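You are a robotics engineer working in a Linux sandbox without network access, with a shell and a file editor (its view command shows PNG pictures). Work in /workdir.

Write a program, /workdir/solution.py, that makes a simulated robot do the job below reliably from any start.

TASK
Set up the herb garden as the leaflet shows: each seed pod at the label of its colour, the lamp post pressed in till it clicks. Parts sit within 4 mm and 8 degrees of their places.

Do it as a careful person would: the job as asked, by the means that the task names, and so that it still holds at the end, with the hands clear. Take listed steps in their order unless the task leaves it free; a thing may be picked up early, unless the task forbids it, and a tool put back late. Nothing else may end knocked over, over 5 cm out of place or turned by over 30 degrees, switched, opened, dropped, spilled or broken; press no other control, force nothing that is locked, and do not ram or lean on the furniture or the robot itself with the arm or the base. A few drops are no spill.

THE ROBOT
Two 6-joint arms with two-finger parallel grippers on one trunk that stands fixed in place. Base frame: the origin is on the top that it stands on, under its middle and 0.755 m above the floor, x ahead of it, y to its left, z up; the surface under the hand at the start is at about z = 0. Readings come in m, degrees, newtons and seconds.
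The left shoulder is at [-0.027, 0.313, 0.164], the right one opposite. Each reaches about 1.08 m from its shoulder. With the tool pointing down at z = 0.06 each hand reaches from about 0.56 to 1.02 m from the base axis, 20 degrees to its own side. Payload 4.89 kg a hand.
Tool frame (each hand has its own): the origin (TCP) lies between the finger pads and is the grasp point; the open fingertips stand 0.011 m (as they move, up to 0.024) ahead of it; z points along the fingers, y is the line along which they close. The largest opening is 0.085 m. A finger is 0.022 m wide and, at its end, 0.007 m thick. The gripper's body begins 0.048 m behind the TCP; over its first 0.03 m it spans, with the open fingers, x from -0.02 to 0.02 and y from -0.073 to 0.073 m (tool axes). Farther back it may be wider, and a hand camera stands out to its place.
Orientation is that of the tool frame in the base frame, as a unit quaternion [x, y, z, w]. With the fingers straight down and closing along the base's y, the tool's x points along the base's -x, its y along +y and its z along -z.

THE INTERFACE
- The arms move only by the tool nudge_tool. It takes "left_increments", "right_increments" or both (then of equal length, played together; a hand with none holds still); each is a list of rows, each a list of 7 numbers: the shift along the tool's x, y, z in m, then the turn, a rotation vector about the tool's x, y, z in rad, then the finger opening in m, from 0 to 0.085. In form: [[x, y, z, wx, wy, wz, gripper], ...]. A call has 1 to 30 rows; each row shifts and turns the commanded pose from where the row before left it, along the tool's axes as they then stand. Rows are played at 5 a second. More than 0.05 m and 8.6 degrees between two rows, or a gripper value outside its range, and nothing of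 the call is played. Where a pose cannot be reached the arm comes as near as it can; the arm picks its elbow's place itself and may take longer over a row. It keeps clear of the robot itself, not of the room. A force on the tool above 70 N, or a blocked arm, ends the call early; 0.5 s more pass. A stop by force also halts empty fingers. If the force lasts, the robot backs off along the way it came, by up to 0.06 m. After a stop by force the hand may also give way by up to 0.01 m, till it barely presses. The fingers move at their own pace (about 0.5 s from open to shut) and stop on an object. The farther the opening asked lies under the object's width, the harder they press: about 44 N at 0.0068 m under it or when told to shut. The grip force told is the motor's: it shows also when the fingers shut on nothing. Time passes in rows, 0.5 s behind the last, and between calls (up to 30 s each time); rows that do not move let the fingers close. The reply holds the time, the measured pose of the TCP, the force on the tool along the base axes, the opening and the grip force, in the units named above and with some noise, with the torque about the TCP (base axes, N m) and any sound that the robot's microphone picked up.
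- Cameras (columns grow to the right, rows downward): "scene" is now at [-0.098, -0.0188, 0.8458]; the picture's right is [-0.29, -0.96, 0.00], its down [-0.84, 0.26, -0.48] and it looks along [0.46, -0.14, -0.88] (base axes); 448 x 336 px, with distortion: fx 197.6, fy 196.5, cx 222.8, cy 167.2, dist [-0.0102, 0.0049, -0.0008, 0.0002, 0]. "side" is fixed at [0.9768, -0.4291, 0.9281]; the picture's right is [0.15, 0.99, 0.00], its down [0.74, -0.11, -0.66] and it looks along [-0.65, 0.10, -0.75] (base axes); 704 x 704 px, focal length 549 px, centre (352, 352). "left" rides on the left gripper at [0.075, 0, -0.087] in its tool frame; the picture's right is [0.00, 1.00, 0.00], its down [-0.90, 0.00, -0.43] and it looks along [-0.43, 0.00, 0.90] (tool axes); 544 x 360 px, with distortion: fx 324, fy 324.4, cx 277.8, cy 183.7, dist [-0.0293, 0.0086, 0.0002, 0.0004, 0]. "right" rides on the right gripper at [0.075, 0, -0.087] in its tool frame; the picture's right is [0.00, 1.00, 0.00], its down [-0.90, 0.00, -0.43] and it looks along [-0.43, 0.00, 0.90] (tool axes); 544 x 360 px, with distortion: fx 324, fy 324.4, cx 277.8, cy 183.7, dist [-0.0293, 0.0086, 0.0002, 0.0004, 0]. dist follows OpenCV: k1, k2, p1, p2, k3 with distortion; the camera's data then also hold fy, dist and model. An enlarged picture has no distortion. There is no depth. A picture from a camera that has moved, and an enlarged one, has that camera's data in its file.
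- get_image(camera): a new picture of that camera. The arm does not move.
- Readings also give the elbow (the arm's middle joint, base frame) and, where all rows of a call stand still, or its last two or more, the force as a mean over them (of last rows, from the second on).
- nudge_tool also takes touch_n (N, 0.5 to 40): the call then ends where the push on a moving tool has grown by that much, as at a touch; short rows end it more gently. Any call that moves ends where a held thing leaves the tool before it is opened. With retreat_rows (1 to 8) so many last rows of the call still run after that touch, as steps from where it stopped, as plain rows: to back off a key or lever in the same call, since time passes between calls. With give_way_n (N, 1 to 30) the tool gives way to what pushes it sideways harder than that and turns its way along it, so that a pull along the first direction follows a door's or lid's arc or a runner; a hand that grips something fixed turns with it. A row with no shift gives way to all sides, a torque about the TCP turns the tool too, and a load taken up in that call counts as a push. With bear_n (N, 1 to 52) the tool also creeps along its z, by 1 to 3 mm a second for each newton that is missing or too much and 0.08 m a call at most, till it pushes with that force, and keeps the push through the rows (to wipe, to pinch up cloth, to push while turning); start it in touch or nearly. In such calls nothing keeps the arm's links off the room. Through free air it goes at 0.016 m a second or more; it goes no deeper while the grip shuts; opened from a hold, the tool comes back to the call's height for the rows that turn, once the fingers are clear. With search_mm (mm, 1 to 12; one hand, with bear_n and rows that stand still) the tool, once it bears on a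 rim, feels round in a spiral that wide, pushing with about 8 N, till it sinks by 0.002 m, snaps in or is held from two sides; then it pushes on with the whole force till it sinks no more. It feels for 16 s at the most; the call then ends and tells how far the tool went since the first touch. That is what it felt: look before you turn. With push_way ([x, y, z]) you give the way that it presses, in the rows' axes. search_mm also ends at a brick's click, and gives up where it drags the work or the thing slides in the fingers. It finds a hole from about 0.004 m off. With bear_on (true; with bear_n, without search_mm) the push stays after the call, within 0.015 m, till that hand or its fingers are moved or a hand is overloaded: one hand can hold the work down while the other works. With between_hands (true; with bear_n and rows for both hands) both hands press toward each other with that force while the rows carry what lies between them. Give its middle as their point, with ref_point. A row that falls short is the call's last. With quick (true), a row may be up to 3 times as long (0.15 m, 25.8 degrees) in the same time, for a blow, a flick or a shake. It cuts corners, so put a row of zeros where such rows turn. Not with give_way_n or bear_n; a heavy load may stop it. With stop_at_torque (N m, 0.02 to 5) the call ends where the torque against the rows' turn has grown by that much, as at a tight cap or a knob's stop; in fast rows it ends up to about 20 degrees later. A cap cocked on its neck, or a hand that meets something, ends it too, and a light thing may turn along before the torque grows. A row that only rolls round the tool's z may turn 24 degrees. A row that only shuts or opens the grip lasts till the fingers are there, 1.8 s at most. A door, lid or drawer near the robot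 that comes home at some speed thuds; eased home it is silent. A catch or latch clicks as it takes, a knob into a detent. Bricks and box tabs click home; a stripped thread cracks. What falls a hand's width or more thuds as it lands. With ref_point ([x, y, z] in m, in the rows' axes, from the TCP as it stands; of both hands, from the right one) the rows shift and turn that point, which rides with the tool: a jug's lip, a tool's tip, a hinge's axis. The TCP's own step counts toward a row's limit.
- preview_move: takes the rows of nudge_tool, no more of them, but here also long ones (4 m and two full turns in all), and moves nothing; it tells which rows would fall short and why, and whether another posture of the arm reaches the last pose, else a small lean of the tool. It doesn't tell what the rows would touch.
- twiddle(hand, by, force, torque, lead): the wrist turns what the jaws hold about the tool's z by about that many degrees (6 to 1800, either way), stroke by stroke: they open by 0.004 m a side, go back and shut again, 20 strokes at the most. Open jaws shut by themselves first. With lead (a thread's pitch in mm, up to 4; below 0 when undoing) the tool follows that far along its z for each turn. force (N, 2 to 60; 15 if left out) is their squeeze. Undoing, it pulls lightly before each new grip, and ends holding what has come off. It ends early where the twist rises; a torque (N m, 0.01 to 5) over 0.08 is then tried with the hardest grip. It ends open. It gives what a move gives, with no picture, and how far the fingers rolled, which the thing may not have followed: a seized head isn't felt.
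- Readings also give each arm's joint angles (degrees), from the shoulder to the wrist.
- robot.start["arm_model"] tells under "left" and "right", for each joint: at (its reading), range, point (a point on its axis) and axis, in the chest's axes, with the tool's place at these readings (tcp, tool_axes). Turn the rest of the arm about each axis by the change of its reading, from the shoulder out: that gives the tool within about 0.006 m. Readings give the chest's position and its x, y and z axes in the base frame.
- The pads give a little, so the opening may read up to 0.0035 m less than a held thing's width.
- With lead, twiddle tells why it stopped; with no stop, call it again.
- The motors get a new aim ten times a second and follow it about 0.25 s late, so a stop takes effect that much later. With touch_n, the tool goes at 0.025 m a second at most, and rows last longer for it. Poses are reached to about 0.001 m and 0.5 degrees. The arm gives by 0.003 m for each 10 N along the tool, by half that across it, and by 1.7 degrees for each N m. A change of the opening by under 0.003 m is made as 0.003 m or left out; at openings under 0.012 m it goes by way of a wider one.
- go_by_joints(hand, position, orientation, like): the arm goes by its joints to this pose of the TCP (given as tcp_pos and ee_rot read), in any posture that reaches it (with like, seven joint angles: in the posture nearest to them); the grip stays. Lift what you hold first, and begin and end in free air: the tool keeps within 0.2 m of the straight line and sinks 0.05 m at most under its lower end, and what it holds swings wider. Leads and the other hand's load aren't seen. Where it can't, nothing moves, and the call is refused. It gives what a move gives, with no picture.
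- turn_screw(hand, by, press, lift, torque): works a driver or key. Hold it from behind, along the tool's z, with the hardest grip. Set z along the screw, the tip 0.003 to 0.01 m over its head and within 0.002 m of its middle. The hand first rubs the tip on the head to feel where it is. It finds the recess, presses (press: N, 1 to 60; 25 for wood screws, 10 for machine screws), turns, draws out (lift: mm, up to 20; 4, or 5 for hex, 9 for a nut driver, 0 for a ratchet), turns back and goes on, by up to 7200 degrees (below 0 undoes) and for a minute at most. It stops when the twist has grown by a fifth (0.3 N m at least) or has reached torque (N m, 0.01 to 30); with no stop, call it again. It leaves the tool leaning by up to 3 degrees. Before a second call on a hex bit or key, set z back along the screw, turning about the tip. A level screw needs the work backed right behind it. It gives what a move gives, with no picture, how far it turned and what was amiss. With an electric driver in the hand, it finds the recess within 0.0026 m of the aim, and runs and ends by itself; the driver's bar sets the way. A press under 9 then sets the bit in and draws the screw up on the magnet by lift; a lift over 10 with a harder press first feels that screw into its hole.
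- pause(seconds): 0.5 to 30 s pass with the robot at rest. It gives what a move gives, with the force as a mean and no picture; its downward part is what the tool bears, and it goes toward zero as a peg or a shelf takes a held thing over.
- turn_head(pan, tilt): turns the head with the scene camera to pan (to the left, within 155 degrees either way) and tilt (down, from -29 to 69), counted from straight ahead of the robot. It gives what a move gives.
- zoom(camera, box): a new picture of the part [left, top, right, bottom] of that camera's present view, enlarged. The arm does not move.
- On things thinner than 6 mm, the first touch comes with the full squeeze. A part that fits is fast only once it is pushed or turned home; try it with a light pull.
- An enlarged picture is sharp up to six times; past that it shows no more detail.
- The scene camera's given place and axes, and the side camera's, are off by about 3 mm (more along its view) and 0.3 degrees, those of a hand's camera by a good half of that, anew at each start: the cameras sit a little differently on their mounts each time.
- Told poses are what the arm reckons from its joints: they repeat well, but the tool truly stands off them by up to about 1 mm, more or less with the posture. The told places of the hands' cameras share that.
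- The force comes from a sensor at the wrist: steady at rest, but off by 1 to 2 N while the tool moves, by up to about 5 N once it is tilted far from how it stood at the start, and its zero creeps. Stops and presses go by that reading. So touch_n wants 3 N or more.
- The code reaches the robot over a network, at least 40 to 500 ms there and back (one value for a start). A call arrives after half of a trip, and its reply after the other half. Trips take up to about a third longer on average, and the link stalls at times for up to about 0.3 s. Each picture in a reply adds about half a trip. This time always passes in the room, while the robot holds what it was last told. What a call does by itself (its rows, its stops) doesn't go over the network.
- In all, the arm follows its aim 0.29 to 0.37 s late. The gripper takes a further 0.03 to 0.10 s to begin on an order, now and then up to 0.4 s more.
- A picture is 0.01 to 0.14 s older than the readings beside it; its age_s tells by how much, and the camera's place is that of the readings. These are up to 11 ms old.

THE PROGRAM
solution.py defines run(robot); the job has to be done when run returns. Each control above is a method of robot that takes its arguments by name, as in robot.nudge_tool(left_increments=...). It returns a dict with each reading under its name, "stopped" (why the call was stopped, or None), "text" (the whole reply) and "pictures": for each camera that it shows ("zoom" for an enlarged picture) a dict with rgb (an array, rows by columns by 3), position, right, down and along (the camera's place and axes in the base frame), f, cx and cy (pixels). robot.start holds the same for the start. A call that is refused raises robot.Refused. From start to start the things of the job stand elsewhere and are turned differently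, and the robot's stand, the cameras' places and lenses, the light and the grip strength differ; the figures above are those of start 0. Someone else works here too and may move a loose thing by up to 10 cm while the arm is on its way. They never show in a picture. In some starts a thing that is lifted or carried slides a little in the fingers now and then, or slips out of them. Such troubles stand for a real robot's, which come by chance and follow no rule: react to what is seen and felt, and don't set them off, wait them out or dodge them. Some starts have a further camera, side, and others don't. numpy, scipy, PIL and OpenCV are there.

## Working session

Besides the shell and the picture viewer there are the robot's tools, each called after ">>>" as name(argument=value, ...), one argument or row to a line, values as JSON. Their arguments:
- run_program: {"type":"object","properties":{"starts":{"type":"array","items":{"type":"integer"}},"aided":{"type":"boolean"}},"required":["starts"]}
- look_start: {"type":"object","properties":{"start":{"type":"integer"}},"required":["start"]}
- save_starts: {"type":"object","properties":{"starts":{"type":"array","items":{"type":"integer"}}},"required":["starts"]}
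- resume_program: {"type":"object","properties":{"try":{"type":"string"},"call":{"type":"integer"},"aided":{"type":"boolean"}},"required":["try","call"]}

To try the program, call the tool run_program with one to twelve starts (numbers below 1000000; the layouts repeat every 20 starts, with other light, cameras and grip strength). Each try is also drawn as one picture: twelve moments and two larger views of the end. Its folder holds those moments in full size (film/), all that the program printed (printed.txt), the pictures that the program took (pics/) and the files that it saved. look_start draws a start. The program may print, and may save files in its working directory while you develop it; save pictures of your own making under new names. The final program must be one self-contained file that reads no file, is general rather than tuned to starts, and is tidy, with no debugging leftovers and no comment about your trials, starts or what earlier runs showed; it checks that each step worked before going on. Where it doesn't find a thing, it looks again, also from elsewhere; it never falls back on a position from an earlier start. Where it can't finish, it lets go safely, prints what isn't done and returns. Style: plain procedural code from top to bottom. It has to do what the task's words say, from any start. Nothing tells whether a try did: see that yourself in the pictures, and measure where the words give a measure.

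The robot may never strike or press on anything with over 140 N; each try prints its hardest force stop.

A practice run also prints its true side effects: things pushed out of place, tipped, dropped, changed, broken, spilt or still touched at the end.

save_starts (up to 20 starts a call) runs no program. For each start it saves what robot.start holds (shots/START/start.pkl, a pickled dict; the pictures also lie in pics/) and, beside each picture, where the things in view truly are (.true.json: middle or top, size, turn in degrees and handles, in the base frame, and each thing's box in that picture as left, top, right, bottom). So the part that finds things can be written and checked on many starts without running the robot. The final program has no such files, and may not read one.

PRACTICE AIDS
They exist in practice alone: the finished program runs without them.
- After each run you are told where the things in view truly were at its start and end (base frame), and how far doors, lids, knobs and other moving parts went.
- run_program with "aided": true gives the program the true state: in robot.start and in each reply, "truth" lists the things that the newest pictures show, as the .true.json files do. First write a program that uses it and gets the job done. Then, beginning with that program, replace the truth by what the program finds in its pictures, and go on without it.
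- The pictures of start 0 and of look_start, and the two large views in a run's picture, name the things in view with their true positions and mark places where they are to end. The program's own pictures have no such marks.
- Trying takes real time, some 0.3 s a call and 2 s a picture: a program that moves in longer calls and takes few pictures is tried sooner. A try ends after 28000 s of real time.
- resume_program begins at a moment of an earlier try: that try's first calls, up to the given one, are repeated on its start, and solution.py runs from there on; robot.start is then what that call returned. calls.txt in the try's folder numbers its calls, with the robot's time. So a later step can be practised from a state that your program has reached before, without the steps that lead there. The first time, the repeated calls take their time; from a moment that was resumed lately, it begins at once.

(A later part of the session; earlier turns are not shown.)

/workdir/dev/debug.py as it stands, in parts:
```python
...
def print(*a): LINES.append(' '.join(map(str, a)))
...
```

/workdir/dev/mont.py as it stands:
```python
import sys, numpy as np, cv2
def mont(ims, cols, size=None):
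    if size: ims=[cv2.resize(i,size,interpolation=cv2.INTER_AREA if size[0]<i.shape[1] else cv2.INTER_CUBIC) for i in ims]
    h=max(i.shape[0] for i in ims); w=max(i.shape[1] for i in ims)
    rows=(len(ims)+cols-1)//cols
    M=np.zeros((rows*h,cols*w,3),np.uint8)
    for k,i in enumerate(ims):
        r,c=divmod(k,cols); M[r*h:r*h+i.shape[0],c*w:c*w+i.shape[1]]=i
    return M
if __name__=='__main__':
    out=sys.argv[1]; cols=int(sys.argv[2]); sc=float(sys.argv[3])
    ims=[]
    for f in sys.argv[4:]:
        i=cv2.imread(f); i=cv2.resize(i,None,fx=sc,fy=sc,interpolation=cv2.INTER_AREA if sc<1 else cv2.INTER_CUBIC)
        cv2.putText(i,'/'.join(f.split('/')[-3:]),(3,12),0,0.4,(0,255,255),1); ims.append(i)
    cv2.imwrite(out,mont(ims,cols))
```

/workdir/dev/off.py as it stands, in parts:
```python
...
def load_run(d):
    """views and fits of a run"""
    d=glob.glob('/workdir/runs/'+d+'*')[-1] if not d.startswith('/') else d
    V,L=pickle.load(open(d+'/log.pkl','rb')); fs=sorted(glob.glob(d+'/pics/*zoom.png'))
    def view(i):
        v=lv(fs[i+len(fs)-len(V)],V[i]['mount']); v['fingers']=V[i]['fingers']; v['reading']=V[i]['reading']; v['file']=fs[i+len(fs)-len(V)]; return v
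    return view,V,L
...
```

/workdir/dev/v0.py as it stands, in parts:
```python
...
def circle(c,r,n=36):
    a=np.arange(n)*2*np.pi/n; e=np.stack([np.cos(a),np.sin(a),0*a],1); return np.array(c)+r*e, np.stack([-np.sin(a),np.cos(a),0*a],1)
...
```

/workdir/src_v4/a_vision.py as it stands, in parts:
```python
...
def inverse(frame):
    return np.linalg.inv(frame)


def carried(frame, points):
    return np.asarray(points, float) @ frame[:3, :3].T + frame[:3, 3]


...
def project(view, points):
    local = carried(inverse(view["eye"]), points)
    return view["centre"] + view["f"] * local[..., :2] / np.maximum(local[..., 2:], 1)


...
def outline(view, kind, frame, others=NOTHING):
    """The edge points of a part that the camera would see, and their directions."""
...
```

View /workdir/tmp/a.png

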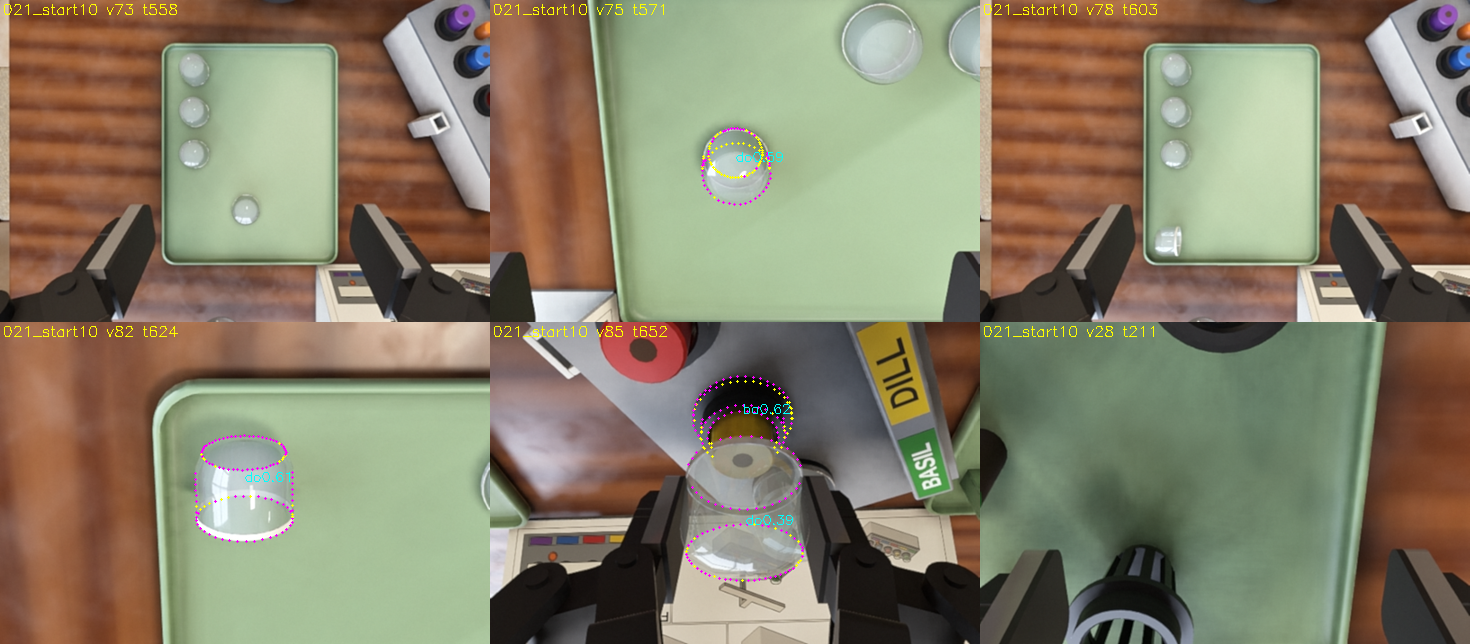

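```bash
cd /workdir/dev; cat dims.py; cat > t22.py <<'E'
from off import *
ims=[]
for r,i in (('021_start0',107),('021_start0',109),('021_start9',102),('021_start9',104),('021_start10',114),('021_start10',116)):
    view,V,L=load_run(r); v=view(i); e=[e for e in L if e['view']==i and e['kind']=='lamp']
    fr=e[0]['result']
    u=project(v,carried(fr,[(0,0,17)]))[0]; s=v['f']/np.linalg.norm(v['eye'][:3,3]-fr[:3,3]); h=int(32*s); 
    M=np.float32([[230/h,0,230-(u[0]+.5)*230/h+.5*230/h],[0,230/h,230-(u[1]+.5)*230/h+.5*230/h]])
    im=cv2.warpAffine(v['rgb'][...,::-1].copy(),M,(460,460),flags=cv2.INTER_CUBIC)
    P,_=outline(v,'lamp',fr)
    for p in project(v,P): cv2.circle(im,tuple(np.round(M@np.r_[p,1]).astype(int)),1,(255,0,255),-1)
    ims.append(im); print(r,i,carried(inverse(fr),v['eye'][:3,3]))
cv2.imwrite('../tmp/a.png',mont(ims,3))
E
python3 t22.py
```

```text
from off import *
from scipy.optimize import least_squares
def refine(kind,make,p0,obs,spread=(20,20,.02,.01,.01,10),names=None):
    """make(p)->shape ; obs=[(view,frame,others)] ; alternately fit poses and params (joint GN with per-view pose)"""
    p=np.array(p0,float); frames=[o[1] for o in obs]; spread=np.array(spread,float); n=len(p)
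    for it,reach in enumerate((1.5,1.2,1,.8,.6,.5,.5)):
        SHAPES[kind]=make(p); A=np.eye(n)*4.; b=np.zeros(n); qs=[]
        for i,(v,_,oth) in enumerate(obs):
            frames[i],q=fit([v],kind,frames[i],spread,reach,oth); qs.append(q); T=frames[i]
            P,N,O,F,S=nearest_edges(v,kind,T,reach,oth)
            if len(P)<10: continue
            J=[]
            for k in range(n):
                d=p.copy(); d[k]+=.01; SHAPES[kind]=make(d); Q,_=outline(v,kind,T,oth); SHAPES[kind]=make(p)
                near=np.linalg.norm(P[:,None]-Q[None],axis=2); j=near.argmin(1); J.append(((project(v,Q[j])-project(v,P))*N).sum(1)/.01*(near.min(1)<.05))
            J=np.array(J).T/S[:,None]; R=leverage(v,P,N,pose(T[:3,3]))/S[:,None]; o=O/S; w=F/(1+(o/(.4*reach))**2)*25
            H=R.T*w@R+np.diag(spread**-2); C=J.T*w@R
            A+=J.T*w@J-C@np.linalg.solve(H,C.T); b+=J.T*w@o-C@np.linalg.solve(H,R.T*w@o)
        p+=np.linalg.solve(A,b)
    SHAPES[kind]=make(p); print(kind,'params',p,'+-',np.sqrt(np.diag(np.linalg.inv(A))),'q',np.array(qs)); return frames
def tcp(v,h='left'):
    r=v['reading']; T=pose(1000*np.array(r[h+'_tcp_pos'])); T[:3,:3]=Rotation.from_quat(r[h+'_ee_rot']).as_matrix(); return T
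def best(L,i,k): return max([e for e in L if e['view']==i and e['kind']==k],key=lambda e:e['q'])
021_start0 107 [ -0.59  51.46 181.59]
021_start0 109 [ -0.29  54.07 129.27]
021_start9 102 [ -1.33  66.22 169.16]
021_start9 104 [  0.31  64.48 117.58]
021_start10 114 [  1.47 -82.7  170.67]
021_start10 116 [  0.72 -83.8  116.95]
```

View /workdir/tmp/a.png

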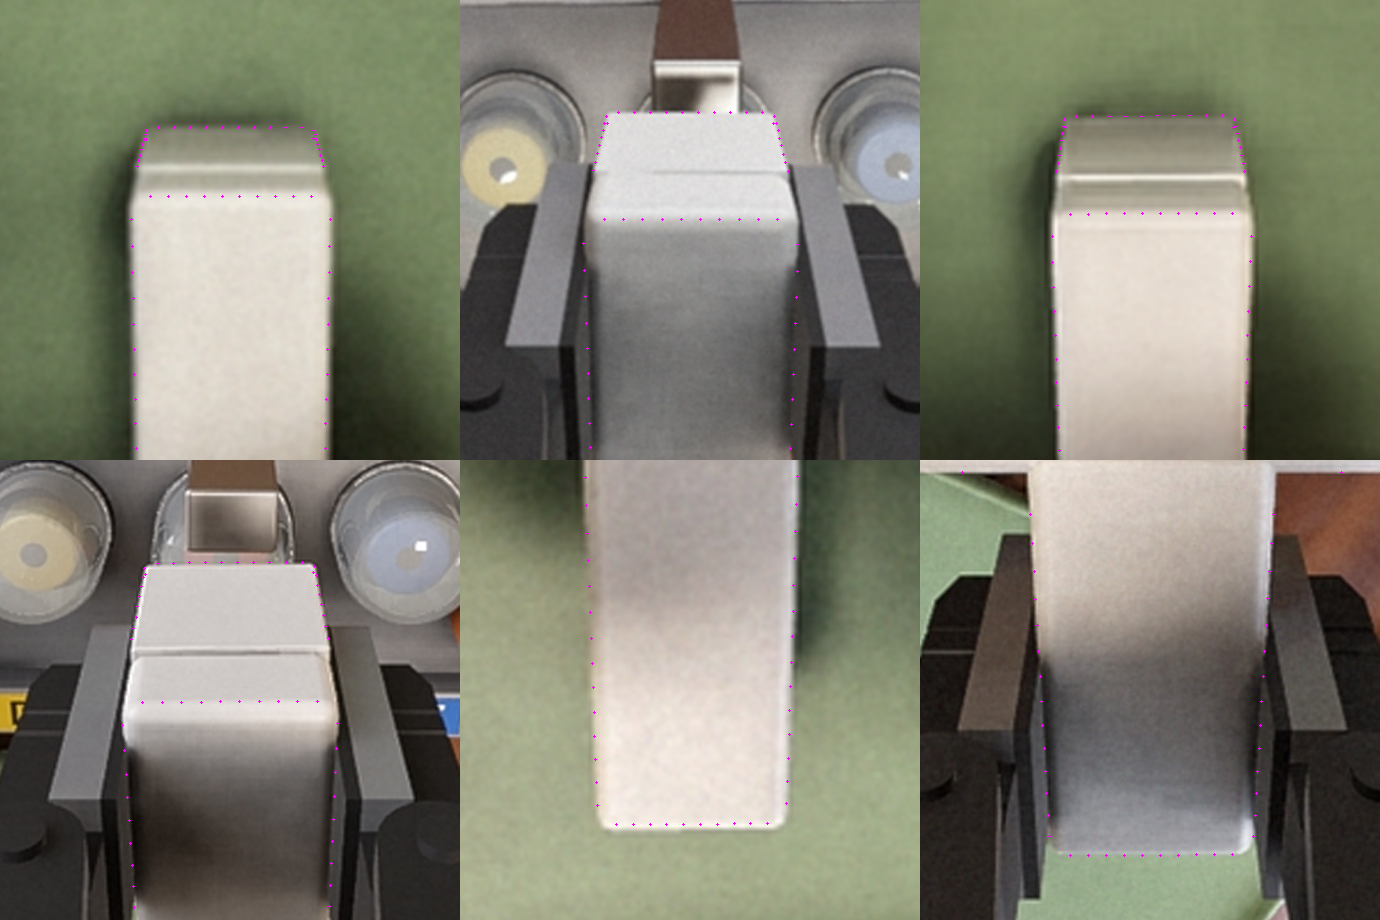

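```bash
cd /workdir && wc -l src/*.py && cat src/a_vision.py
```

```text
  423 src/a_vision.py
  209 src/b_motion.py
  336 src/c_task.py
  504 src/d_work.py
 1472 total
"""Set up the herb garden as the leaflet shows.

Lengths are in mm, angles in degrees, and poses are 4 x 4 matrices in the base frame. Parts are found
by matching the edges of their shapes in the hand cameras' pictures.
"""
import collections
import functools
import itertools
import re

import cv2
import numpy as np
from scipy.spatial.transform import Rotation


# ---------------------------------------------------------------- poses

def pose(point=(0, 0, 0), yaw=0, pitch=0, roll=0):
    result = np.eye(4)
    result[:3, :3] = Rotation.from_euler("ZYX", [yaw, pitch, roll], degrees=True).as_matrix()
    result[:3, 3] = point
    return result


def twist(step):
    """The pose for a shift (first three numbers) and a rotation vector (last three)."""
    result = pose(step[:3])
    result[:3, :3] = Rotation.from_rotvec(step[3:], degrees=True).as_matrix()
    return result


def untwist(frame):
    return np.r_[frame[:3, 3], Rotation.from_matrix(frame[:3, :3]).as_rotvec(degrees=True)]


def inverse(frame):
    return np.linalg.inv(frame)


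def carried(frame, points):
    return np.asarray(points, float) @ frame[:3, :3].T + frame[:3, 3]


def shifted(frame, by):
    result = frame.copy()
    result[:3, 3] += by
    return result


def raised(frame, by):
    return shifted(frame, (0, 0, by))


def yaw_of(frame):
    return np.degrees(np.arctan2(frame[1, 0], frame[0, 0]))


def tilt_of(frame):
    return np.degrees(np.arccos(np.clip(frame[2, 2], -1, 1)))


def wrapped(angle):
    return (angle + 180) % 360 - 180


def apart(one, other):
    """The level distance between two poses."""
    return np.linalg.norm(one[:2, 3] - other[:2, 3])


# ---------------------------------------------------------------- shapes

def line(start, end, pitch):
    """Points along a straight edge, each followed by the edge's direction."""
    start, span = np.array(start, float), np.subtract(end, start)
    count = max(3, int(np.linalg.norm(span) / pitch))
    points = start + (np.arange(count)[:, None] + 0.5) / count * span
    return np.c_[points, np.tile(span / np.linalg.norm(span), (count, 1))]


def ring(radius, z, pitch, x=0, y=0):
    angle = np.linspace(0, 2 * np.pi, max(12, int(2 * np.pi * radius / pitch)), endpoint=False)
    cos, sin = np.cos(angle), np.sin(angle)
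    return np.c_[x + radius * cos, y + radius * sin, z + 0 * cos, -sin, cos, 0 * cos]


def rectangle(x0, x1, y0, y1, z, pitch, corner=0.5):
    return np.vstack([line((x0 + corner, y, z), (x1 - corner, y, z), pitch) for y in (y0, y1)]
                     + [line((x, y0 + corner, z), (x, y1 - corner, z), pitch) for x in (x0, x1)])


def box_edges(x0, x1, y0, y1, z0, z1, pitch):
    return np.vstack([rectangle(x0, x1, y0, y1, z, pitch) for z in (z0, z1)]
                     + [line((x, y, z0), (x, y, z1), pitch) for x in (x0, x1) for y in (y0, y1)])


def tube_edges(outer_x, outer_y, inner_x, inner_y, z, pitch, x=0, y=0):
    return np.vstack([rectangle(x - half_x, x + half_x, y - half_y, y + half_y, z, pitch, corner=1)
                      for half_x, half_y in ((outer_x, outer_y), (inner_x, inner_y))])


def tube_walls(outer_x, outer_y, inner_x, inner_y, z0, z1):
    return [(-outer_x, outer_x, -outer_y, -inner_y, z0, z1), (-outer_x, outer_x, inner_y, outer_y, z0, z1),
            (-outer_x, -inner_x, -outer_y, outer_y, z0, z1), (inner_x, outer_x, -outer_y, outer_y, z0, z1)]


def box(x0, x1, y0, y1, z0, z1):
    """A convex solid: one row (outward normal, distance from the origin) for each face."""
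    return np.tile(np.c_[np.vstack([np.eye(3), -np.eye(3)]), [x1, y1, z1, -x0, -y0, -z0]], (3, 1))


def cone(r0, z0, r1, z1):
    angle = np.arange(16) * np.pi / 8
    slope = (r1 - r0) / (z1 - z0)
    sides = np.c_[np.cos(angle), np.sin(angle), np.full(16, -slope), np.full(16, 0.98 * (r0 - slope * z0))]
    return np.vstack([sides / np.hypot(1, slope), [0, 0, 1, z1], [0, 0, -1, -z0]])


def shape(edges, boxes=(), cones=(), flanks=None, **facts):
    """A part: its sharp edges, the solids that fill it, and the round flanks that show an outline."""
    return dict(edges=np.vstack(edges), solids=np.array([box(*b) for b in boxes] + [cone(*c) for c in cones]),
                flanks=cones if flanks is None else flanks, **facts)


def solids_at(solids, frame):
    normals = solids[..., :3] @ frame[:3, :3].T
    return np.concatenate([normals, solids[..., 3:] + normals @ frame[:3, 3:]], -1)


HOLES = [(x, 17.8) for x in (-112, -56, 0, 56, 112)]
GAUGE_HOLE = (84, -13.2)
SOCKET = (0, 74)
PEN = (-95, -12)
NOTHING = np.zeros((0, 18, 4))

# Each part's origin is under its middle (the lamp's is under its sleeve); its x runs along the tank.
# "size" is its radius seen from above, "period" the turn after which it looks the same (0 if round).
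SHAPES = {
    "tank": shape(
        [rectangle(-150.2, 150.2, -60.15, 60.15, 74.5, 6, corner=8),
         rectangle(-146.1, 146.1, -56.1, 56.1, 74.5, 14, corner=4),
         rectangle(-149.3, 149.3, -59.3, 59.3, 0.3, 10, corner=8),
         tube_edges(12.25, 10.25, 8.3, 6.3, 60, 2.5, *SOCKET), tube_edges(24.1, 19.1, 20.6, 15.6, 15.8, 9, *PEN)],
        [*tube_walls(149.8, 59.8, 146.1, 56.1, 0, 74.5), (-12.2, 12.2, 59, 84.2, 10, 60)],
        size=162, height=76, period=360),
    "pen": shape(
        [tube_edges(23.8, 19, 20.9, 15.6, z, 1.5) for z in (7.8, 15.8)], tube_walls(23.8, 19, 20.9, 15.6, 7.8, 15.8),
        size=30, height=16, period=180),
    "socket": shape(
        [tube_edges(12.25, 10.25, 8.35, 6.4, 60, 1)], [(-12.2, 12.2, -10.2, 10.2, 10, 60)],
        size=16, height=60, period=180),
    "circulator": shape(
        [rectangle(-20, 20, -15, 15, 1.2, 2.5, corner=1), rectangle(-19.75, 19.75, -14.6, 14.6, 27.6, 2.5, corner=1),
         ring(5, 36.8, 2), ring(5, 28, 2)]
        + [line((x, y, 1), (x, y, 27), 2.5) for x in (-19.65, 19.65) for y in (-14.65, 14.65)],
        [(-19.7, 19.7, -14.7, 14.7, 1, 27.6)], [(5, 27.6, 5, 37)], size=25, height=38, period=180),
    "deck": shape(
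        [rectangle(-150.2, 150.2, -60.1, 60.1, 11, 6, corner=3), rectangle(-150.2, 150.2, -60.1, 60.1, 6, 18, corner=3),
         ring(6.7, 11, 1.2, *GAUGE_HOLE)]
        + [ring(17, 11, 3.5, *hole) for hole in HOLES]
        + [line((x + side, -52, 26), (x + side, -40, 26), 3) for x, _ in HOLES for side in (-22.9, 22.9)],
        [(-143.7, 143.7, -53.7, 53.7, 0, 6), (-150.2, 150.2, -60.1, 60.1, 6, 11), (-137, 137, -55, -37, 11, 26)],
        size=162, height=26, period=360),
    "gauge": shape(
        [ring(7, 65, 1.2), ring(9.5, 50, 1.5), ring(6.1, 0.3, 1.2), ring(9.4, 61.4, 3)],
        cones=[(6.12, 0, 6.12, 50), (9.5, 50, 9.5, 61.4), (9.5, 61.4, 7, 65)], size=10, height=65, period=0),
    "basket": shape(
        [ring(17.4, 47, 3), ring(14.5, 47, 3), ring(21.4, 37, 3), ring(21.4, 34, 3), ring(11.7, 0, 3)],
        cones=[(11.7, 0, 16.5, 34), (21.4, 34, 21.4, 37), (17.4, 37, 17.4, 47)], size=22, height=47, period=0),
    "pod": shape(
        [ring(11.55, 56, 2), ring(4, 56, 1.5), ring(12.4, 33.5, 2), ring(8.55, 0, 2)],
        cones=[(8.55, 0, 12.2, 33.5), (12.4, 33.5, 12.4, 55)], size=13, height=56, period=0),
    "dome": shape(
        [ring(17.95, 31.85, 2), ring(21.2, 0.3, 3.5)], flanks=[(21.2, 0, 20.9, 24)],
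        cones=[(21.2, 0, 20.9, 24), (20.9, 24, 18, 32), (18, 32, 6, 36)], size=21, height=36, period=0),
    "post": shape(
        [rectangle(-8, 8, -6, 6, z, 1.5) for z in (0, 190)]
        + [line((x, y, 0), (x, y, 190), 6) for x in (-7.9, 7.9) for y in (-5.9, 5.9)],
        [(-8, 8, -6, 6, 0, 190)], size=10, height=190, period=180),
    "lamp": shape(
        [rectangle(-135, 135, -73.5, -37.5, 31, 7), line((-10, 9.2, 33.5), (10, 9.2, 33.5), 2),
         rectangle(-11.35, 11.35, -9.35, 9.35, 0, 2)]
        + [line((x, -36, 33.5), (x, 8, 33.5), 3) for x in (-11.2, 11.2)]
        + [line((x, y, 0), (x, y, 22), 2.5) for x in (-11.3, 11.3) for y in (-9.3, 9.3)],
        [(-135, 135, -73.5, -37.5, 22, 31), (-11.2, 11.2, -38, 9.2, 22, 33.5), (-11.35, 11.35, -9.35, 9.35, 0, 22)],
        size=154, height=34, period=360),
}


def middle_of(kind, frame):
    return carried(frame, (0, 0, SHAPES[kind]["height"] / 2))


@functools.lru_cache
def bulk(kind):
    """Points on a part's edges and all through it. The tank counts as full."""
    part = SHAPES[kind]
    points = np.vstack([part["edges"][:, :3], (0, 0, 0), (0, 0, part["height"])])
    axes = [np.linspace(low, high, int((high - low) / 9) + 2) for low, high in zip(points.min(0), points.max(0))]
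    mesh = np.array(list(itertools.product(*axes)))
    return np.vstack([points, mesh[abs(mesh[:, 1]) < 61 if kind == "tank" else gaps(mesh, part["solids"]).min(1) < 0.5]])


def gaps(points, solids):
    """How far each point lies outside each solid."""
    heights = (points @ solids[..., :3].reshape(-1, 3).T).reshape(len(points), *solids.shape[:2])
    return (heights - solids[..., 3]).max(2)


def fingertip(width):
    """How far the fingertips stand ahead of the TCP at this opening."""
    return np.sqrt(57.5 ** 2 - (width / 2 - 5.7) ** 2) - 33


def finger_boxes(width):
    """Pads, fingers and links at this opening, as boxes in the tool frame."""
    half, tip = width / 2, fingertip(width)
    boxes = [(-11, 11, half, half + 7, tip - 38, tip), (-8, 8, half + 7, half + 13, tip - 38, tip - 6),
             (-14, 14, half, half + 32, tip - 58, tip - 39)]
    return boxes + [(x0, x1, -y1, -y0, z0, z1) for x0, x1, y0, y1, z0, z1 in boxes]


# ---------------------------------------------------------------- matching shapes in pictures

def make_view(shot, mount, fingers):
    """A picture with its camera's pose, its colour gradients and the fingers that stand in it."""
    told = pose(1000 * np.asarray(shot["position"]))
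    told[:3, :3] = Rotation.from_matrix(np.c_[shot["right"], shot["down"], shot["along"]]).as_matrix()
    smooth = cv2.GaussianBlur(shot["rgb"].astype(np.float32), (0, 0), 0.8)
    du, dv = (cv2.Sobel(smooth, cv2.CV_32F, *order) / 8 for order in ((1, 0), (0, 1)))
    tensor = np.dstack([(du * du - dv * dv).sum(2), 2 * (du * dv).sum(2), (du * du + dv * dv).sum(2)])
    return dict(told=told, eye=told @ mount, f=shot["f"], centre=np.array([shot["cx"], shot["cy"]]) - 0.5,
                smooth=smooth, tensor=tensor, grain=max(1.0, np.sqrt(np.percentile(tensor[..., 2], 30))),
                fingers=fingers, responses={})


def project(view, points):
    local = carried(inverse(view["eye"]), points)
    return view["centre"] + view["f"] * local[..., :2] / np.maximum(local[..., 2:], 1)


def inside(view, pixels, margin=3):
    return ((pixels > margin) & (pixels < np.array(view["smooth"].shape[1::-1]) - 1 - margin)).all(-1)


def sample(image, pixels):
    pixels = np.float32(pixels)
    return cv2.remap(image, pixels[..., 0], pixels[..., 1], cv2.INTER_LINEAR, borderMode=cv2.BORDER_REPLICATE)


def hidden(points, eye, solids, margin):
    """Which points lie behind any of the solids, these being grown by the margin."""
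    at_eye = solids[..., :3] @ eye - solids[..., 3] - margin
    change = (points @ solids[..., :3].reshape(-1, 3).T).reshape(len(points), *solids.shape[:2])
    change -= solids[..., :3] @ eye
    share = -at_eye / np.where(abs(change) < 1e-9, 1e-9, change)
    entry = np.where(change < 0, share, 0).max(2)
    leave = np.minimum(np.where(change >= 0, share, 1).min(2), 1)
    return (entry < leave).any(1)


def outline(view, kind, frame, others=NOTHING):
    """The edge points of a part that the camera would see, and their directions."""
    part = SHAPES[kind]
    eye = carried(inverse(frame), view["eye"][:3, 3])
    edges = [part["edges"]]
    for r0, z0, r1, z1 in part["flanks"]:
        cosine = (r0 + (r1 - r0) / (z1 - z0) * (eye[2] - z0)) / max(np.hypot(*eye[:2]), 1e-6)
        if abs(cosine) < 0.9 and z1 - z0 > 5:
            for angle in np.arctan2(eye[1], eye[0]) + np.arccos(cosine) * np.array([1, -1]):
                cos, sin = np.cos(angle), np.sin(angle)
                edges.append(line((r0 * cos, r0 * sin, z0), (r1 * cos, r1 * sin, z1), 2.5))
    edges = np.vstack(edges)
    sight = edges[:, :3] - eye
    keep = abs((sight * edges[:, 3:]).sum(1)) < 0.985 * np.linalg.norm(sight, axis=1)
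    if kind != "dome":
        keep &= ~hidden(edges[:, :3], eye, part["solids"], -0.4)
    points = carried(frame, edges[keep, :3])
    keep_too = ~hidden(points, view["eye"][:3, 3], others, -0.3)
    return points[keep_too], edges[keep, 3:][keep_too] @ frame[:3, :3].T


def across(view, points, directions):
    """The pixels of edge points, and the unit normals of the edges there."""
    pixels = project(view, points)
    along = project(view, points + 0.1 * directions) - pixels
    along /= np.linalg.norm(along, axis=1, keepdims=True) + 1e-12
    return pixels, np.c_[-along[:, 1], along[:, 0]]


def nearest_edges(view, kind, frame, reach, others):
    """For each visible edge point of the part: the normal in the picture, how many pixels along it
    a like edge lies (within reach, in mm), whether there is one, and the pixels per mm there."""
    points, directions = outline(view, kind, frame, others)
    pixels, normals = across(view, points, directions)
    keep = inside(view, pixels) & ~hidden(points, view["eye"][:3, 3], view["fingers"], 0.7)
    points, pixels, normals = points[keep], pixels[keep], normals[keep]
    if len(points) == 0:
        return points, normals, np.zeros(0), np.zeros(0, bool), np.zeros(0)
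    scale = view["f"] / carried(inverse(view["eye"]), points)[:, 2]
    span = np.clip(reach * scale, 1.5, 20)[:, None]
    steps = np.arange(-np.ceil(span.max()) - 0.5, span.max() + 1, 0.5)
    tensor = sample(view["tensor"], pixels[:, None] + steps[:, None] * normals[:, None])
    double = np.c_[normals[:, 0] ** 2 - normals[:, 1] ** 2, 2 * normals[:, 0] * normals[:, 1]]
    power = np.sqrt(np.maximum((tensor[..., :2] * double[:, None]).sum(2), 0))
    before, here, after = power[:, :-2], power[:, 1:-1], power[:, 2:]
    peak = ((here >= before) & (here > after) & (here > 2 * view["grain"]) & (abs(steps[1:-1]) <= span)
            & (here ** 2 > 0.7 * tensor[:, 1:-1, 2]))
    merit = peak * here / (here + 6 * view["grain"]) * np.exp(-(steps[1:-1] / span) ** 2)
    best = np.arange(len(points)), merit.argmax(1)
    bend = np.minimum(before[best] - 2 * here[best] + after[best], -1e-6)
    offsets = steps[1:-1][best[1]] + np.clip(0.25 * (before[best] - after[best]) / bend, -0.3, 0.3)
    return points, normals, offsets, peak[best], scale


def leverage(view, points, normals, pivot):
    """How many pixels edge points move along their normals for each mm and degree of a twist at the pivot."""
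    local = carried(inverse(view["eye"]), points)
    depth = local[:, 2:]
    push = view["f"] / depth * np.c_[normals, -(normals * local[:, :2]).sum(1, keepdims=True) / depth]
    push = push @ view["eye"][:3, :3].T @ pivot[:3, :3]
    return np.c_[push, np.radians(np.cross(carried(inverse(pivot), points), push))]


def solve(rows, offsets, found, tolerance, so_far, spread):
    """A robust least-squares step that keeps the sum of all steps within about the spread."""
    weights, step = found * 1.0, np.zeros(len(spread))
    for _ in range(4):
        weighted = rows.T * weights
        step = np.linalg.solve(weighted @ rows + np.diag(spread ** -2.0), weighted @ offsets - so_far / spread ** 2)
        weights = found / (1 + ((offsets - rows @ step) / tolerance) ** 2)
    return step


def fit(views, kind, frame, spread, reach=2.0, others=NOTHING, pivot=None, least=0.35):
    """Refine a part's pose in one or more views. The spread says how far it may shift along and turn about the
    pivot's axes. Returns the pose and the share of its visible edges (at least so many of all) that is confirmed."""
    pivot = pose(middle_of(kind, frame)) if pivot is None else pivot
    spread, total, moved = np.array(spread, float), np.zeros(6), frame

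    def match(span):
        matches = [(view, *nearest_edges(view, kind, moved, span, others)) for view in views]
        columns = zip(*[(leverage(view, points, normals, pivot), *rest) for view, points, normals, *rest in matches])
        return [np.concatenate(column) for column in columns]

    for span in (reach, 0.7 * reach, 0.5 * reach, 0.8, 0.5):
        rows, offsets, found, scale = match(span)
        if found.sum() < 12:
            return frame, 0.0
        total += solve(rows, offsets, found, np.maximum(0.4, 0.35 * span * scale), total, spread)
        moved = pivot @ twist(total) @ inverse(pivot) @ frame
    _, offsets, found, scale = match(0.6)
    confirmed = found & (abs(offsets) < np.maximum(0.8, 0.5 * scale))
    return moved, confirmed.sum() / max(len(found), least * len(views) * len(SHAPES[kind]["edges"]))


def responses(view, blur):
    """For eight edge directions: how clearly such an edge lies within so many pixels of each pixel."""
    if blur not in view["responses"]:
        tensor = view["tensor"]
        soft = tensor[..., :2] / (tensor[..., 2:] + (3 * view["grain"]) ** 2)
        kernel = cv2.getStructuringElement(cv2.MORPH_ELLIPSE, (2 * blur + 1, 2 * blur + 1))
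        maps = np.array([cv2.dilate(np.maximum(soft @ np.float32([np.cos(a), np.sin(a)]), 0) ** 2, kernel)
                         for a in np.arange(8) * np.pi / 4])
        maps -= 0.6 * maps.mean(0)
        maps[:, [0, -1]] = maps[:, :, [0, -1]] = 0
        view["responses"][blur] = maps
    return view["responses"][blur]


def sweep(view, kind, frames, shifts, pitch, others=NOTHING, count=4):
    """Try the part at each of the frames under each of the shifts. Returns the best distinct poses."""
    camera = inverse(view["eye"])
    depth = np.median([carried(camera, frame[:3, 3])[2] for frame in frames]) - SHAPES[kind]["height"] / 2
    maps = responses(view, int(np.clip(round(0.5 * pitch * view["f"] / max(depth, 50)), 1, 8)))
    moves = np.float32(shifts @ camera[:3, :3].T)
    ranked = []
    for frame in frames:
        points, directions = outline(view, kind, frame, others)
        if len(points) < 12:
            continue
        every = -(-len(points) // 90)
        points, directions = points[::every], directions[::every]
        normals = across(view, points, directions)[1]
        bins = np.round(np.arctan2(normals[:, 1], normals[:, 0]) / (np.pi / 8)).astype(int) % 8
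        x, y, z = (np.float32(carried(camera, points))[None] + moves[:, None]).transpose(2, 0, 1)
        zoom = np.float32(view["f"]) / np.maximum(z, 1)
        u = np.clip(x * zoom + np.float32(view["centre"][0] + 0.5), 0, maps.shape[2] - 1).astype(np.int32)
        v = np.clip(y * zoom + np.float32(view["centre"][1] + 0.5), 0, maps.shape[1] - 1).astype(np.int32)
        scores = maps[bins, v, u].mean(1)
        for _ in range(min(count, 3)):
            best = scores.argmax()
            ranked.append((scores[best], shifted(frame, shifts[best])))
            scores[np.linalg.norm(shifts - shifts[best], axis=1) < 3 * pitch] = -1
    distinct = []
    marks = [(0, 0, 0), (0, 0, SHAPES[kind]["height"]), (SHAPES[kind]["size"] if SHAPES[kind]["period"] else 0, 0, 0)]
    for _, frame in sorted(ranked, key=lambda entry: -entry[0]):
        if all(abs(carried(frame, marks) - carried(other, marks)).max() > 2.5 * pitch for other in distinct):
            distinct.append(frame)
            if len(distinct) == count:
                break
    return distinct


def grid(half, pitch, first=(1, 0, 0), second=(0, 1, 0)):
    steps = np.arange(-(half // pitch), half // pitch + 1) * pitch
    return np.array([a * np.array(first) + b * np.array(second) for a in steps for b in steps], float)


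def scan(view, kind, rest, count, near=None):
    """The likeliest places for parts of a kind that rest like this, turned any way: in all the picture,
    or only near the given points."""
    part, upright = SHAPES[kind], tilt_of(rest) < 1
    length = part["size"] if upright else max(part["size"], part["height"] / 2)
    pitch, tile = (8, 240) if length > 100 else (5, 150) if length > 50 else (3, 90)
    period = part["period"] if upright else 360
    yaws = np.linspace(0, period, int(period / np.degrees(1.2 * pitch / length)) or 1, endpoint=False)
    frames = []
    for middle in grid(720, tile) + (*view["eye"][:2, 3], 0):
        seen = inside(view, project(view, middle + grid(tile / 2, tile / 2) + middle_of(kind, rest))).any()
        if seen and (near is None or np.linalg.norm((near - middle)[:, :2], axis=1).min() < 0.75 * tile):
            frames += [pose(middle, yaw) @ rest for yaw in yaws]
    return sweep(view, kind, frames, grid(tile / 2, pitch), pitch, count=count) if frames else []
```

```bash
cd /workdir && cat src/b_motion.py
```

```text
# ---------------------------------------------------------------- arms and cameras

SIDES = {"left": 1, "right": -1}
WRIST_BACK, WRIST_LINK, WRIST_ASIDE, WRIST_RADIUS = 242, 100, 134, 62
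WIDE = 85
# At this height the empty hand crosses over everything.
HIGH = 285
NOMINAL_CAMERA = pose((75, 0, -87)) @ pose(pitch=-25.59) @ pose(yaw=90)
state = {}


class Unfinished(Exception):
    """The job cannot go on."""


def begin(robot):
    start = robot.start
    if RESUME: state.update(robot=robot, reading=robot.pause(seconds=0.5)); return  # dbg
    state.update(robot=robot, reading=start, lens=start["pictures"], mount={hand: np.eye(4) for hand in SIDES},
                 opening={hand: WIDE for hand in SIDES}, loose={hand: [] for hand in SIDES},
                 spots={hand: [] for hand in SIDES}, calibrated=[], busy=None, clicked=False,
                 placed={"tank": dict(kind="tank", offset=pose()), "pen": dict(kind="pen", offset=pose((*PEN, 0))),
                         "socket": dict(kind="socket", offset=pose((*SOCKET, 0)))})
    state["aim"] = {hand: measured(hand) for hand in SIDES}
    state["base"] = {hand: 1000 * np.add(start["arm_model"][hand]["point"][0], start["chest position"])[:2]
                     for hand in SIDES}


def measured(hand):
    result = pose(1000 * np.array(state["reading"][hand + "_tcp_pos"]))
    result[:3, :3] = Rotation.from_quat(state["reading"][hand + "_ee_rot"]).as_matrix()
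    return result


def width_of(hand):
    return 1000 * state["reading"][hand + "_width"]


def tool(point, yaw=0, lean=0):
    """A hand that points down. With a lean it tips about its closing line, the wrist away from the camera."""
    return pose(point, yaw, lean) @ np.diag([-1.0, 1, -1, 1])


def from_base(hand, frame):
    return carried(frame, (0, 0, -WRIST_BACK))[:2] - state["base"][hand]


def arm_bearing(hand, frame):
    x, y = from_base(hand, frame)
    return np.degrees(np.arctan2(y, x) + SIDES[hand] * np.arcsin(min(1, WRIST_ASIDE / np.hypot(x, y))))


def wrist_turn(hand, frame):
    """How far the last joint stands from the middle of its range."""
    return wrapped(np.degrees(np.arctan2(-frame[0, 1], frame[1, 1])) - arm_bearing(hand, frame))


def arm_normal(hand, frame):
    bearing = np.radians(arm_bearing(hand, frame))
    return np.array([-np.sin(bearing), np.cos(bearing), 0])


def wrist_joints(hand, frame):
    """The middles of the wrist's three housings."""
    normal, centre = arm_normal(hand, frame), carried(frame, (0, 0, -WRIST_BACK))
    back = np.cross(normal, frame[:3, 2])
    first = centre + WRIST_LINK * back / np.linalg.norm(back)
    return np.array([centre, first, first + SIDES[hand] * WRIST_ASIDE * normal])


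def between(hand, first, last, stride, turn):
    """Poses from the first to the last: round the arm's base, and turning the way that the last joint allows."""
    spin = wrist_turn(hand, last) + arm_bearing(hand, last) - wrist_turn(hand, first) - arm_bearing(hand, first)
    tip = np.r_[0, 0, 0, untwist(inverse(pose(yaw=spin) @ first) @ last)[3:]]
    near, far = (complex(*from_base(hand, frame)) for frame in (first, last))
    count = max(1, int(np.ceil(max(abs(spin) / turn, np.linalg.norm((last - first)[:3, 3]) / stride))))
    while True:
        path = [first]
        for share in np.arange(1, count + 1) / count:
            onward = pose(yaw=share * spin) @ first @ twist(share * tip)
            wrist = near * (far / near) ** share
            onward[:2, 3] += (wrist.real, wrist.imag) - from_base(hand, onward)
            onward[2, 3] = first[2, 3] + share * (last[2, 3] - first[2, 3])
            path.append(onward)
        steps = np.array([untwist(inverse(one) @ other) for one, other in zip(path, path[1:])])
        if (np.linalg.norm(steps.reshape(-1, 2, 3), axis=2) <= (stride, turn)).all():
            return path, steps
        count += 1 + count // 10


def rows_through(hand, targets, stride, turn=8.0, rest=1):
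    rows, opening = [], state["opening"][hand] / 1000
    for first, last in zip([state["aim"][hand], *targets], targets):
        steps = np.vstack([between(hand, first, last, stride, turn)[1], np.zeros((rest, 6))])
        rows += np.c_[steps[:, :3] / 1000, np.radians(steps[:, 3:]), np.full(len(steps), opening)].tolist()
    return rows


def play(hand, rows, **options):
    """Play rows, and draw the pose that is taken to be commanded toward the measured one.
    Returns whether all rows ran without a stop."""
    done = True
    for first in range(0, len(rows), 30):
        try:
            reading = state["robot"].nudge_tool(**{hand + "_increments": rows[first:first + 30]}, **options)
            state.update(reading=reading, clicked=state["clicked"] or bool(re.search("heard:.*(snap|click)", reading["text"])))
            done = not reading["stopped"] and "out of reach" not in reading["text"]
        except state["robot"].Refused:
            done = False
        if not done:
            break
    shift, turn = untwist(inverse(state["aim"][hand]) @ measured(hand)).reshape(2, 3)
    state["aim"][hand] = state["aim"][hand] @ twist(np.r_[shift * (0.6 if done and np.linalg.norm(shift) < 1.5 else 1),
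                                                          turn * (0.3 if np.linalg.norm(turn) < 0.8 else 1)])
    return done


def move(hand, *targets, opening=None, stride=40, **options):
    """Move through the targets, by so many mm a row. Returns whether the hand got there."""
    if opening is not None:
        state["opening"][hand] = opening
    rows = rows_through(hand, targets, stride)
    state["aim"][hand] = targets[-1]
    return play(hand, rows, **options)


def set_fingers(hand, opening):
    state["opening"][hand] = opening
    play(hand, [[0.0] * 6 + [opening / 1000]] * 3)


def reachable(hand, targets):
    rows = rows_through(hand, targets, 130, turn=45, rest=0)
    try:
        return "every row is in reach" in state["robot"].preview_move(**{hand + "_increments": rows})["text"]
    except state["robot"].Refused:
        return False


def camera_of(hand):
    return measured(hand) @ NOMINAL_CAMERA @ state["mount"][hand]


def look(hand, points=None, margin=25):
    """A view from the hand's camera: all of it, or enlarged round the given points."""
    lens = state["lens"][hand]
    size = np.array(lens["rgb"].shape[1::-1], float)
    middle, half = size / 2, size / 2
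    if points is not None:
        pixels = project(dict(eye=camera_of(hand), f=lens["f"], centre=np.array([lens["cx"], lens["cy"]])), points)
        low, high = pixels.min(0) - margin, pixels.max(0) + margin
        half = size / 2 * np.clip(((high - low) / size).max(), 0.2, 1)
        middle = np.clip((low + high) / 2, half, size - half)
    window = [int(round(value)) for value in (*(middle - half), *(middle + half))]
    shot = state["robot"].zoom(camera=hand, box=window)["pictures"]["zoom"]
    fingers = solids_at(np.array([box(*b) for b in finger_boxes(width_of(hand))]), measured(hand))
    return make_view(shot, state["mount"][hand], fingers)


def viewing(point, distance, yaw, lean=25.59):
    """The hand's pose at which its camera looks at the point from that far. By default it looks straight down."""
    camera = tool((0, 0, 0), yaw, lean) @ NOMINAL_CAMERA
    return tool(np.array(point) - distance * camera[:3, 2] - camera[:3, 3], yaw, lean)


def in_reach(hand, frame):
    return (255 < np.linalg.norm(from_base(hand, frame)) < 800 and abs(wrist_turn(hand, frame)) < 165
            and abs(arm_normal(hand, frame) @ frame[:3, 2]) < 0.85)


def turn_between(hand, one, other):
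    return abs(wrist_turn(hand, one) + arm_bearing(hand, one) - wrist_turn(hand, other) - arm_bearing(hand, other))


def way_over(start, end, height=HIGH):
    """The poses of a way that rises to the height, crosses and comes down."""
    if apart(start, end) < 12 and np.linalg.norm(untwist(inverse(start) @ end)[3:]) < 10:
        return [end]
    return ([raised(start, height - start[2, 3])] * bool(start[2, 3] < height - 1)
            + [raised(end, height - end[2, 3])] * bool(end[2, 3] < height - 1) + [end])


def travel(hand, end, opening, height=HIGH):
    return move(hand, *way_over(state["aim"][hand], end, height), opening=opening)


def park(hand):
    x, y = state["base"][hand] + ((270, 140) if hand == "left" else (140, -500))
    travel(hand, tool((x, y, 350)), WIDE, 330)


def stand_over(hand, point, distance, yaws, lean=25.59):
    """Bring the camera to look at the point, with the first of these turns of the hand that the arm reaches."""
    for slant in (lean, lean + 12, lean - 12):
        for yaw in yaws:
            target = viewing(point, distance, yaw, slant)
            way = way_over(state["aim"][hand], target)
            if in_reach(hand, target) and reachable(hand, way) and move(hand, *way, opening=WIDE):
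                return True
    return False


def near_turns(hand, yaw=None):
    """Turns of the hand all round, beginning with the given or the present one."""
    if yaw is None:
        yaw = np.degrees(np.arctan2(-state["aim"][hand][0, 1], state["aim"][hand][1, 1]))
    return [yaw + step for step in sorted(range(-150, 181, 30), key=abs)]
```

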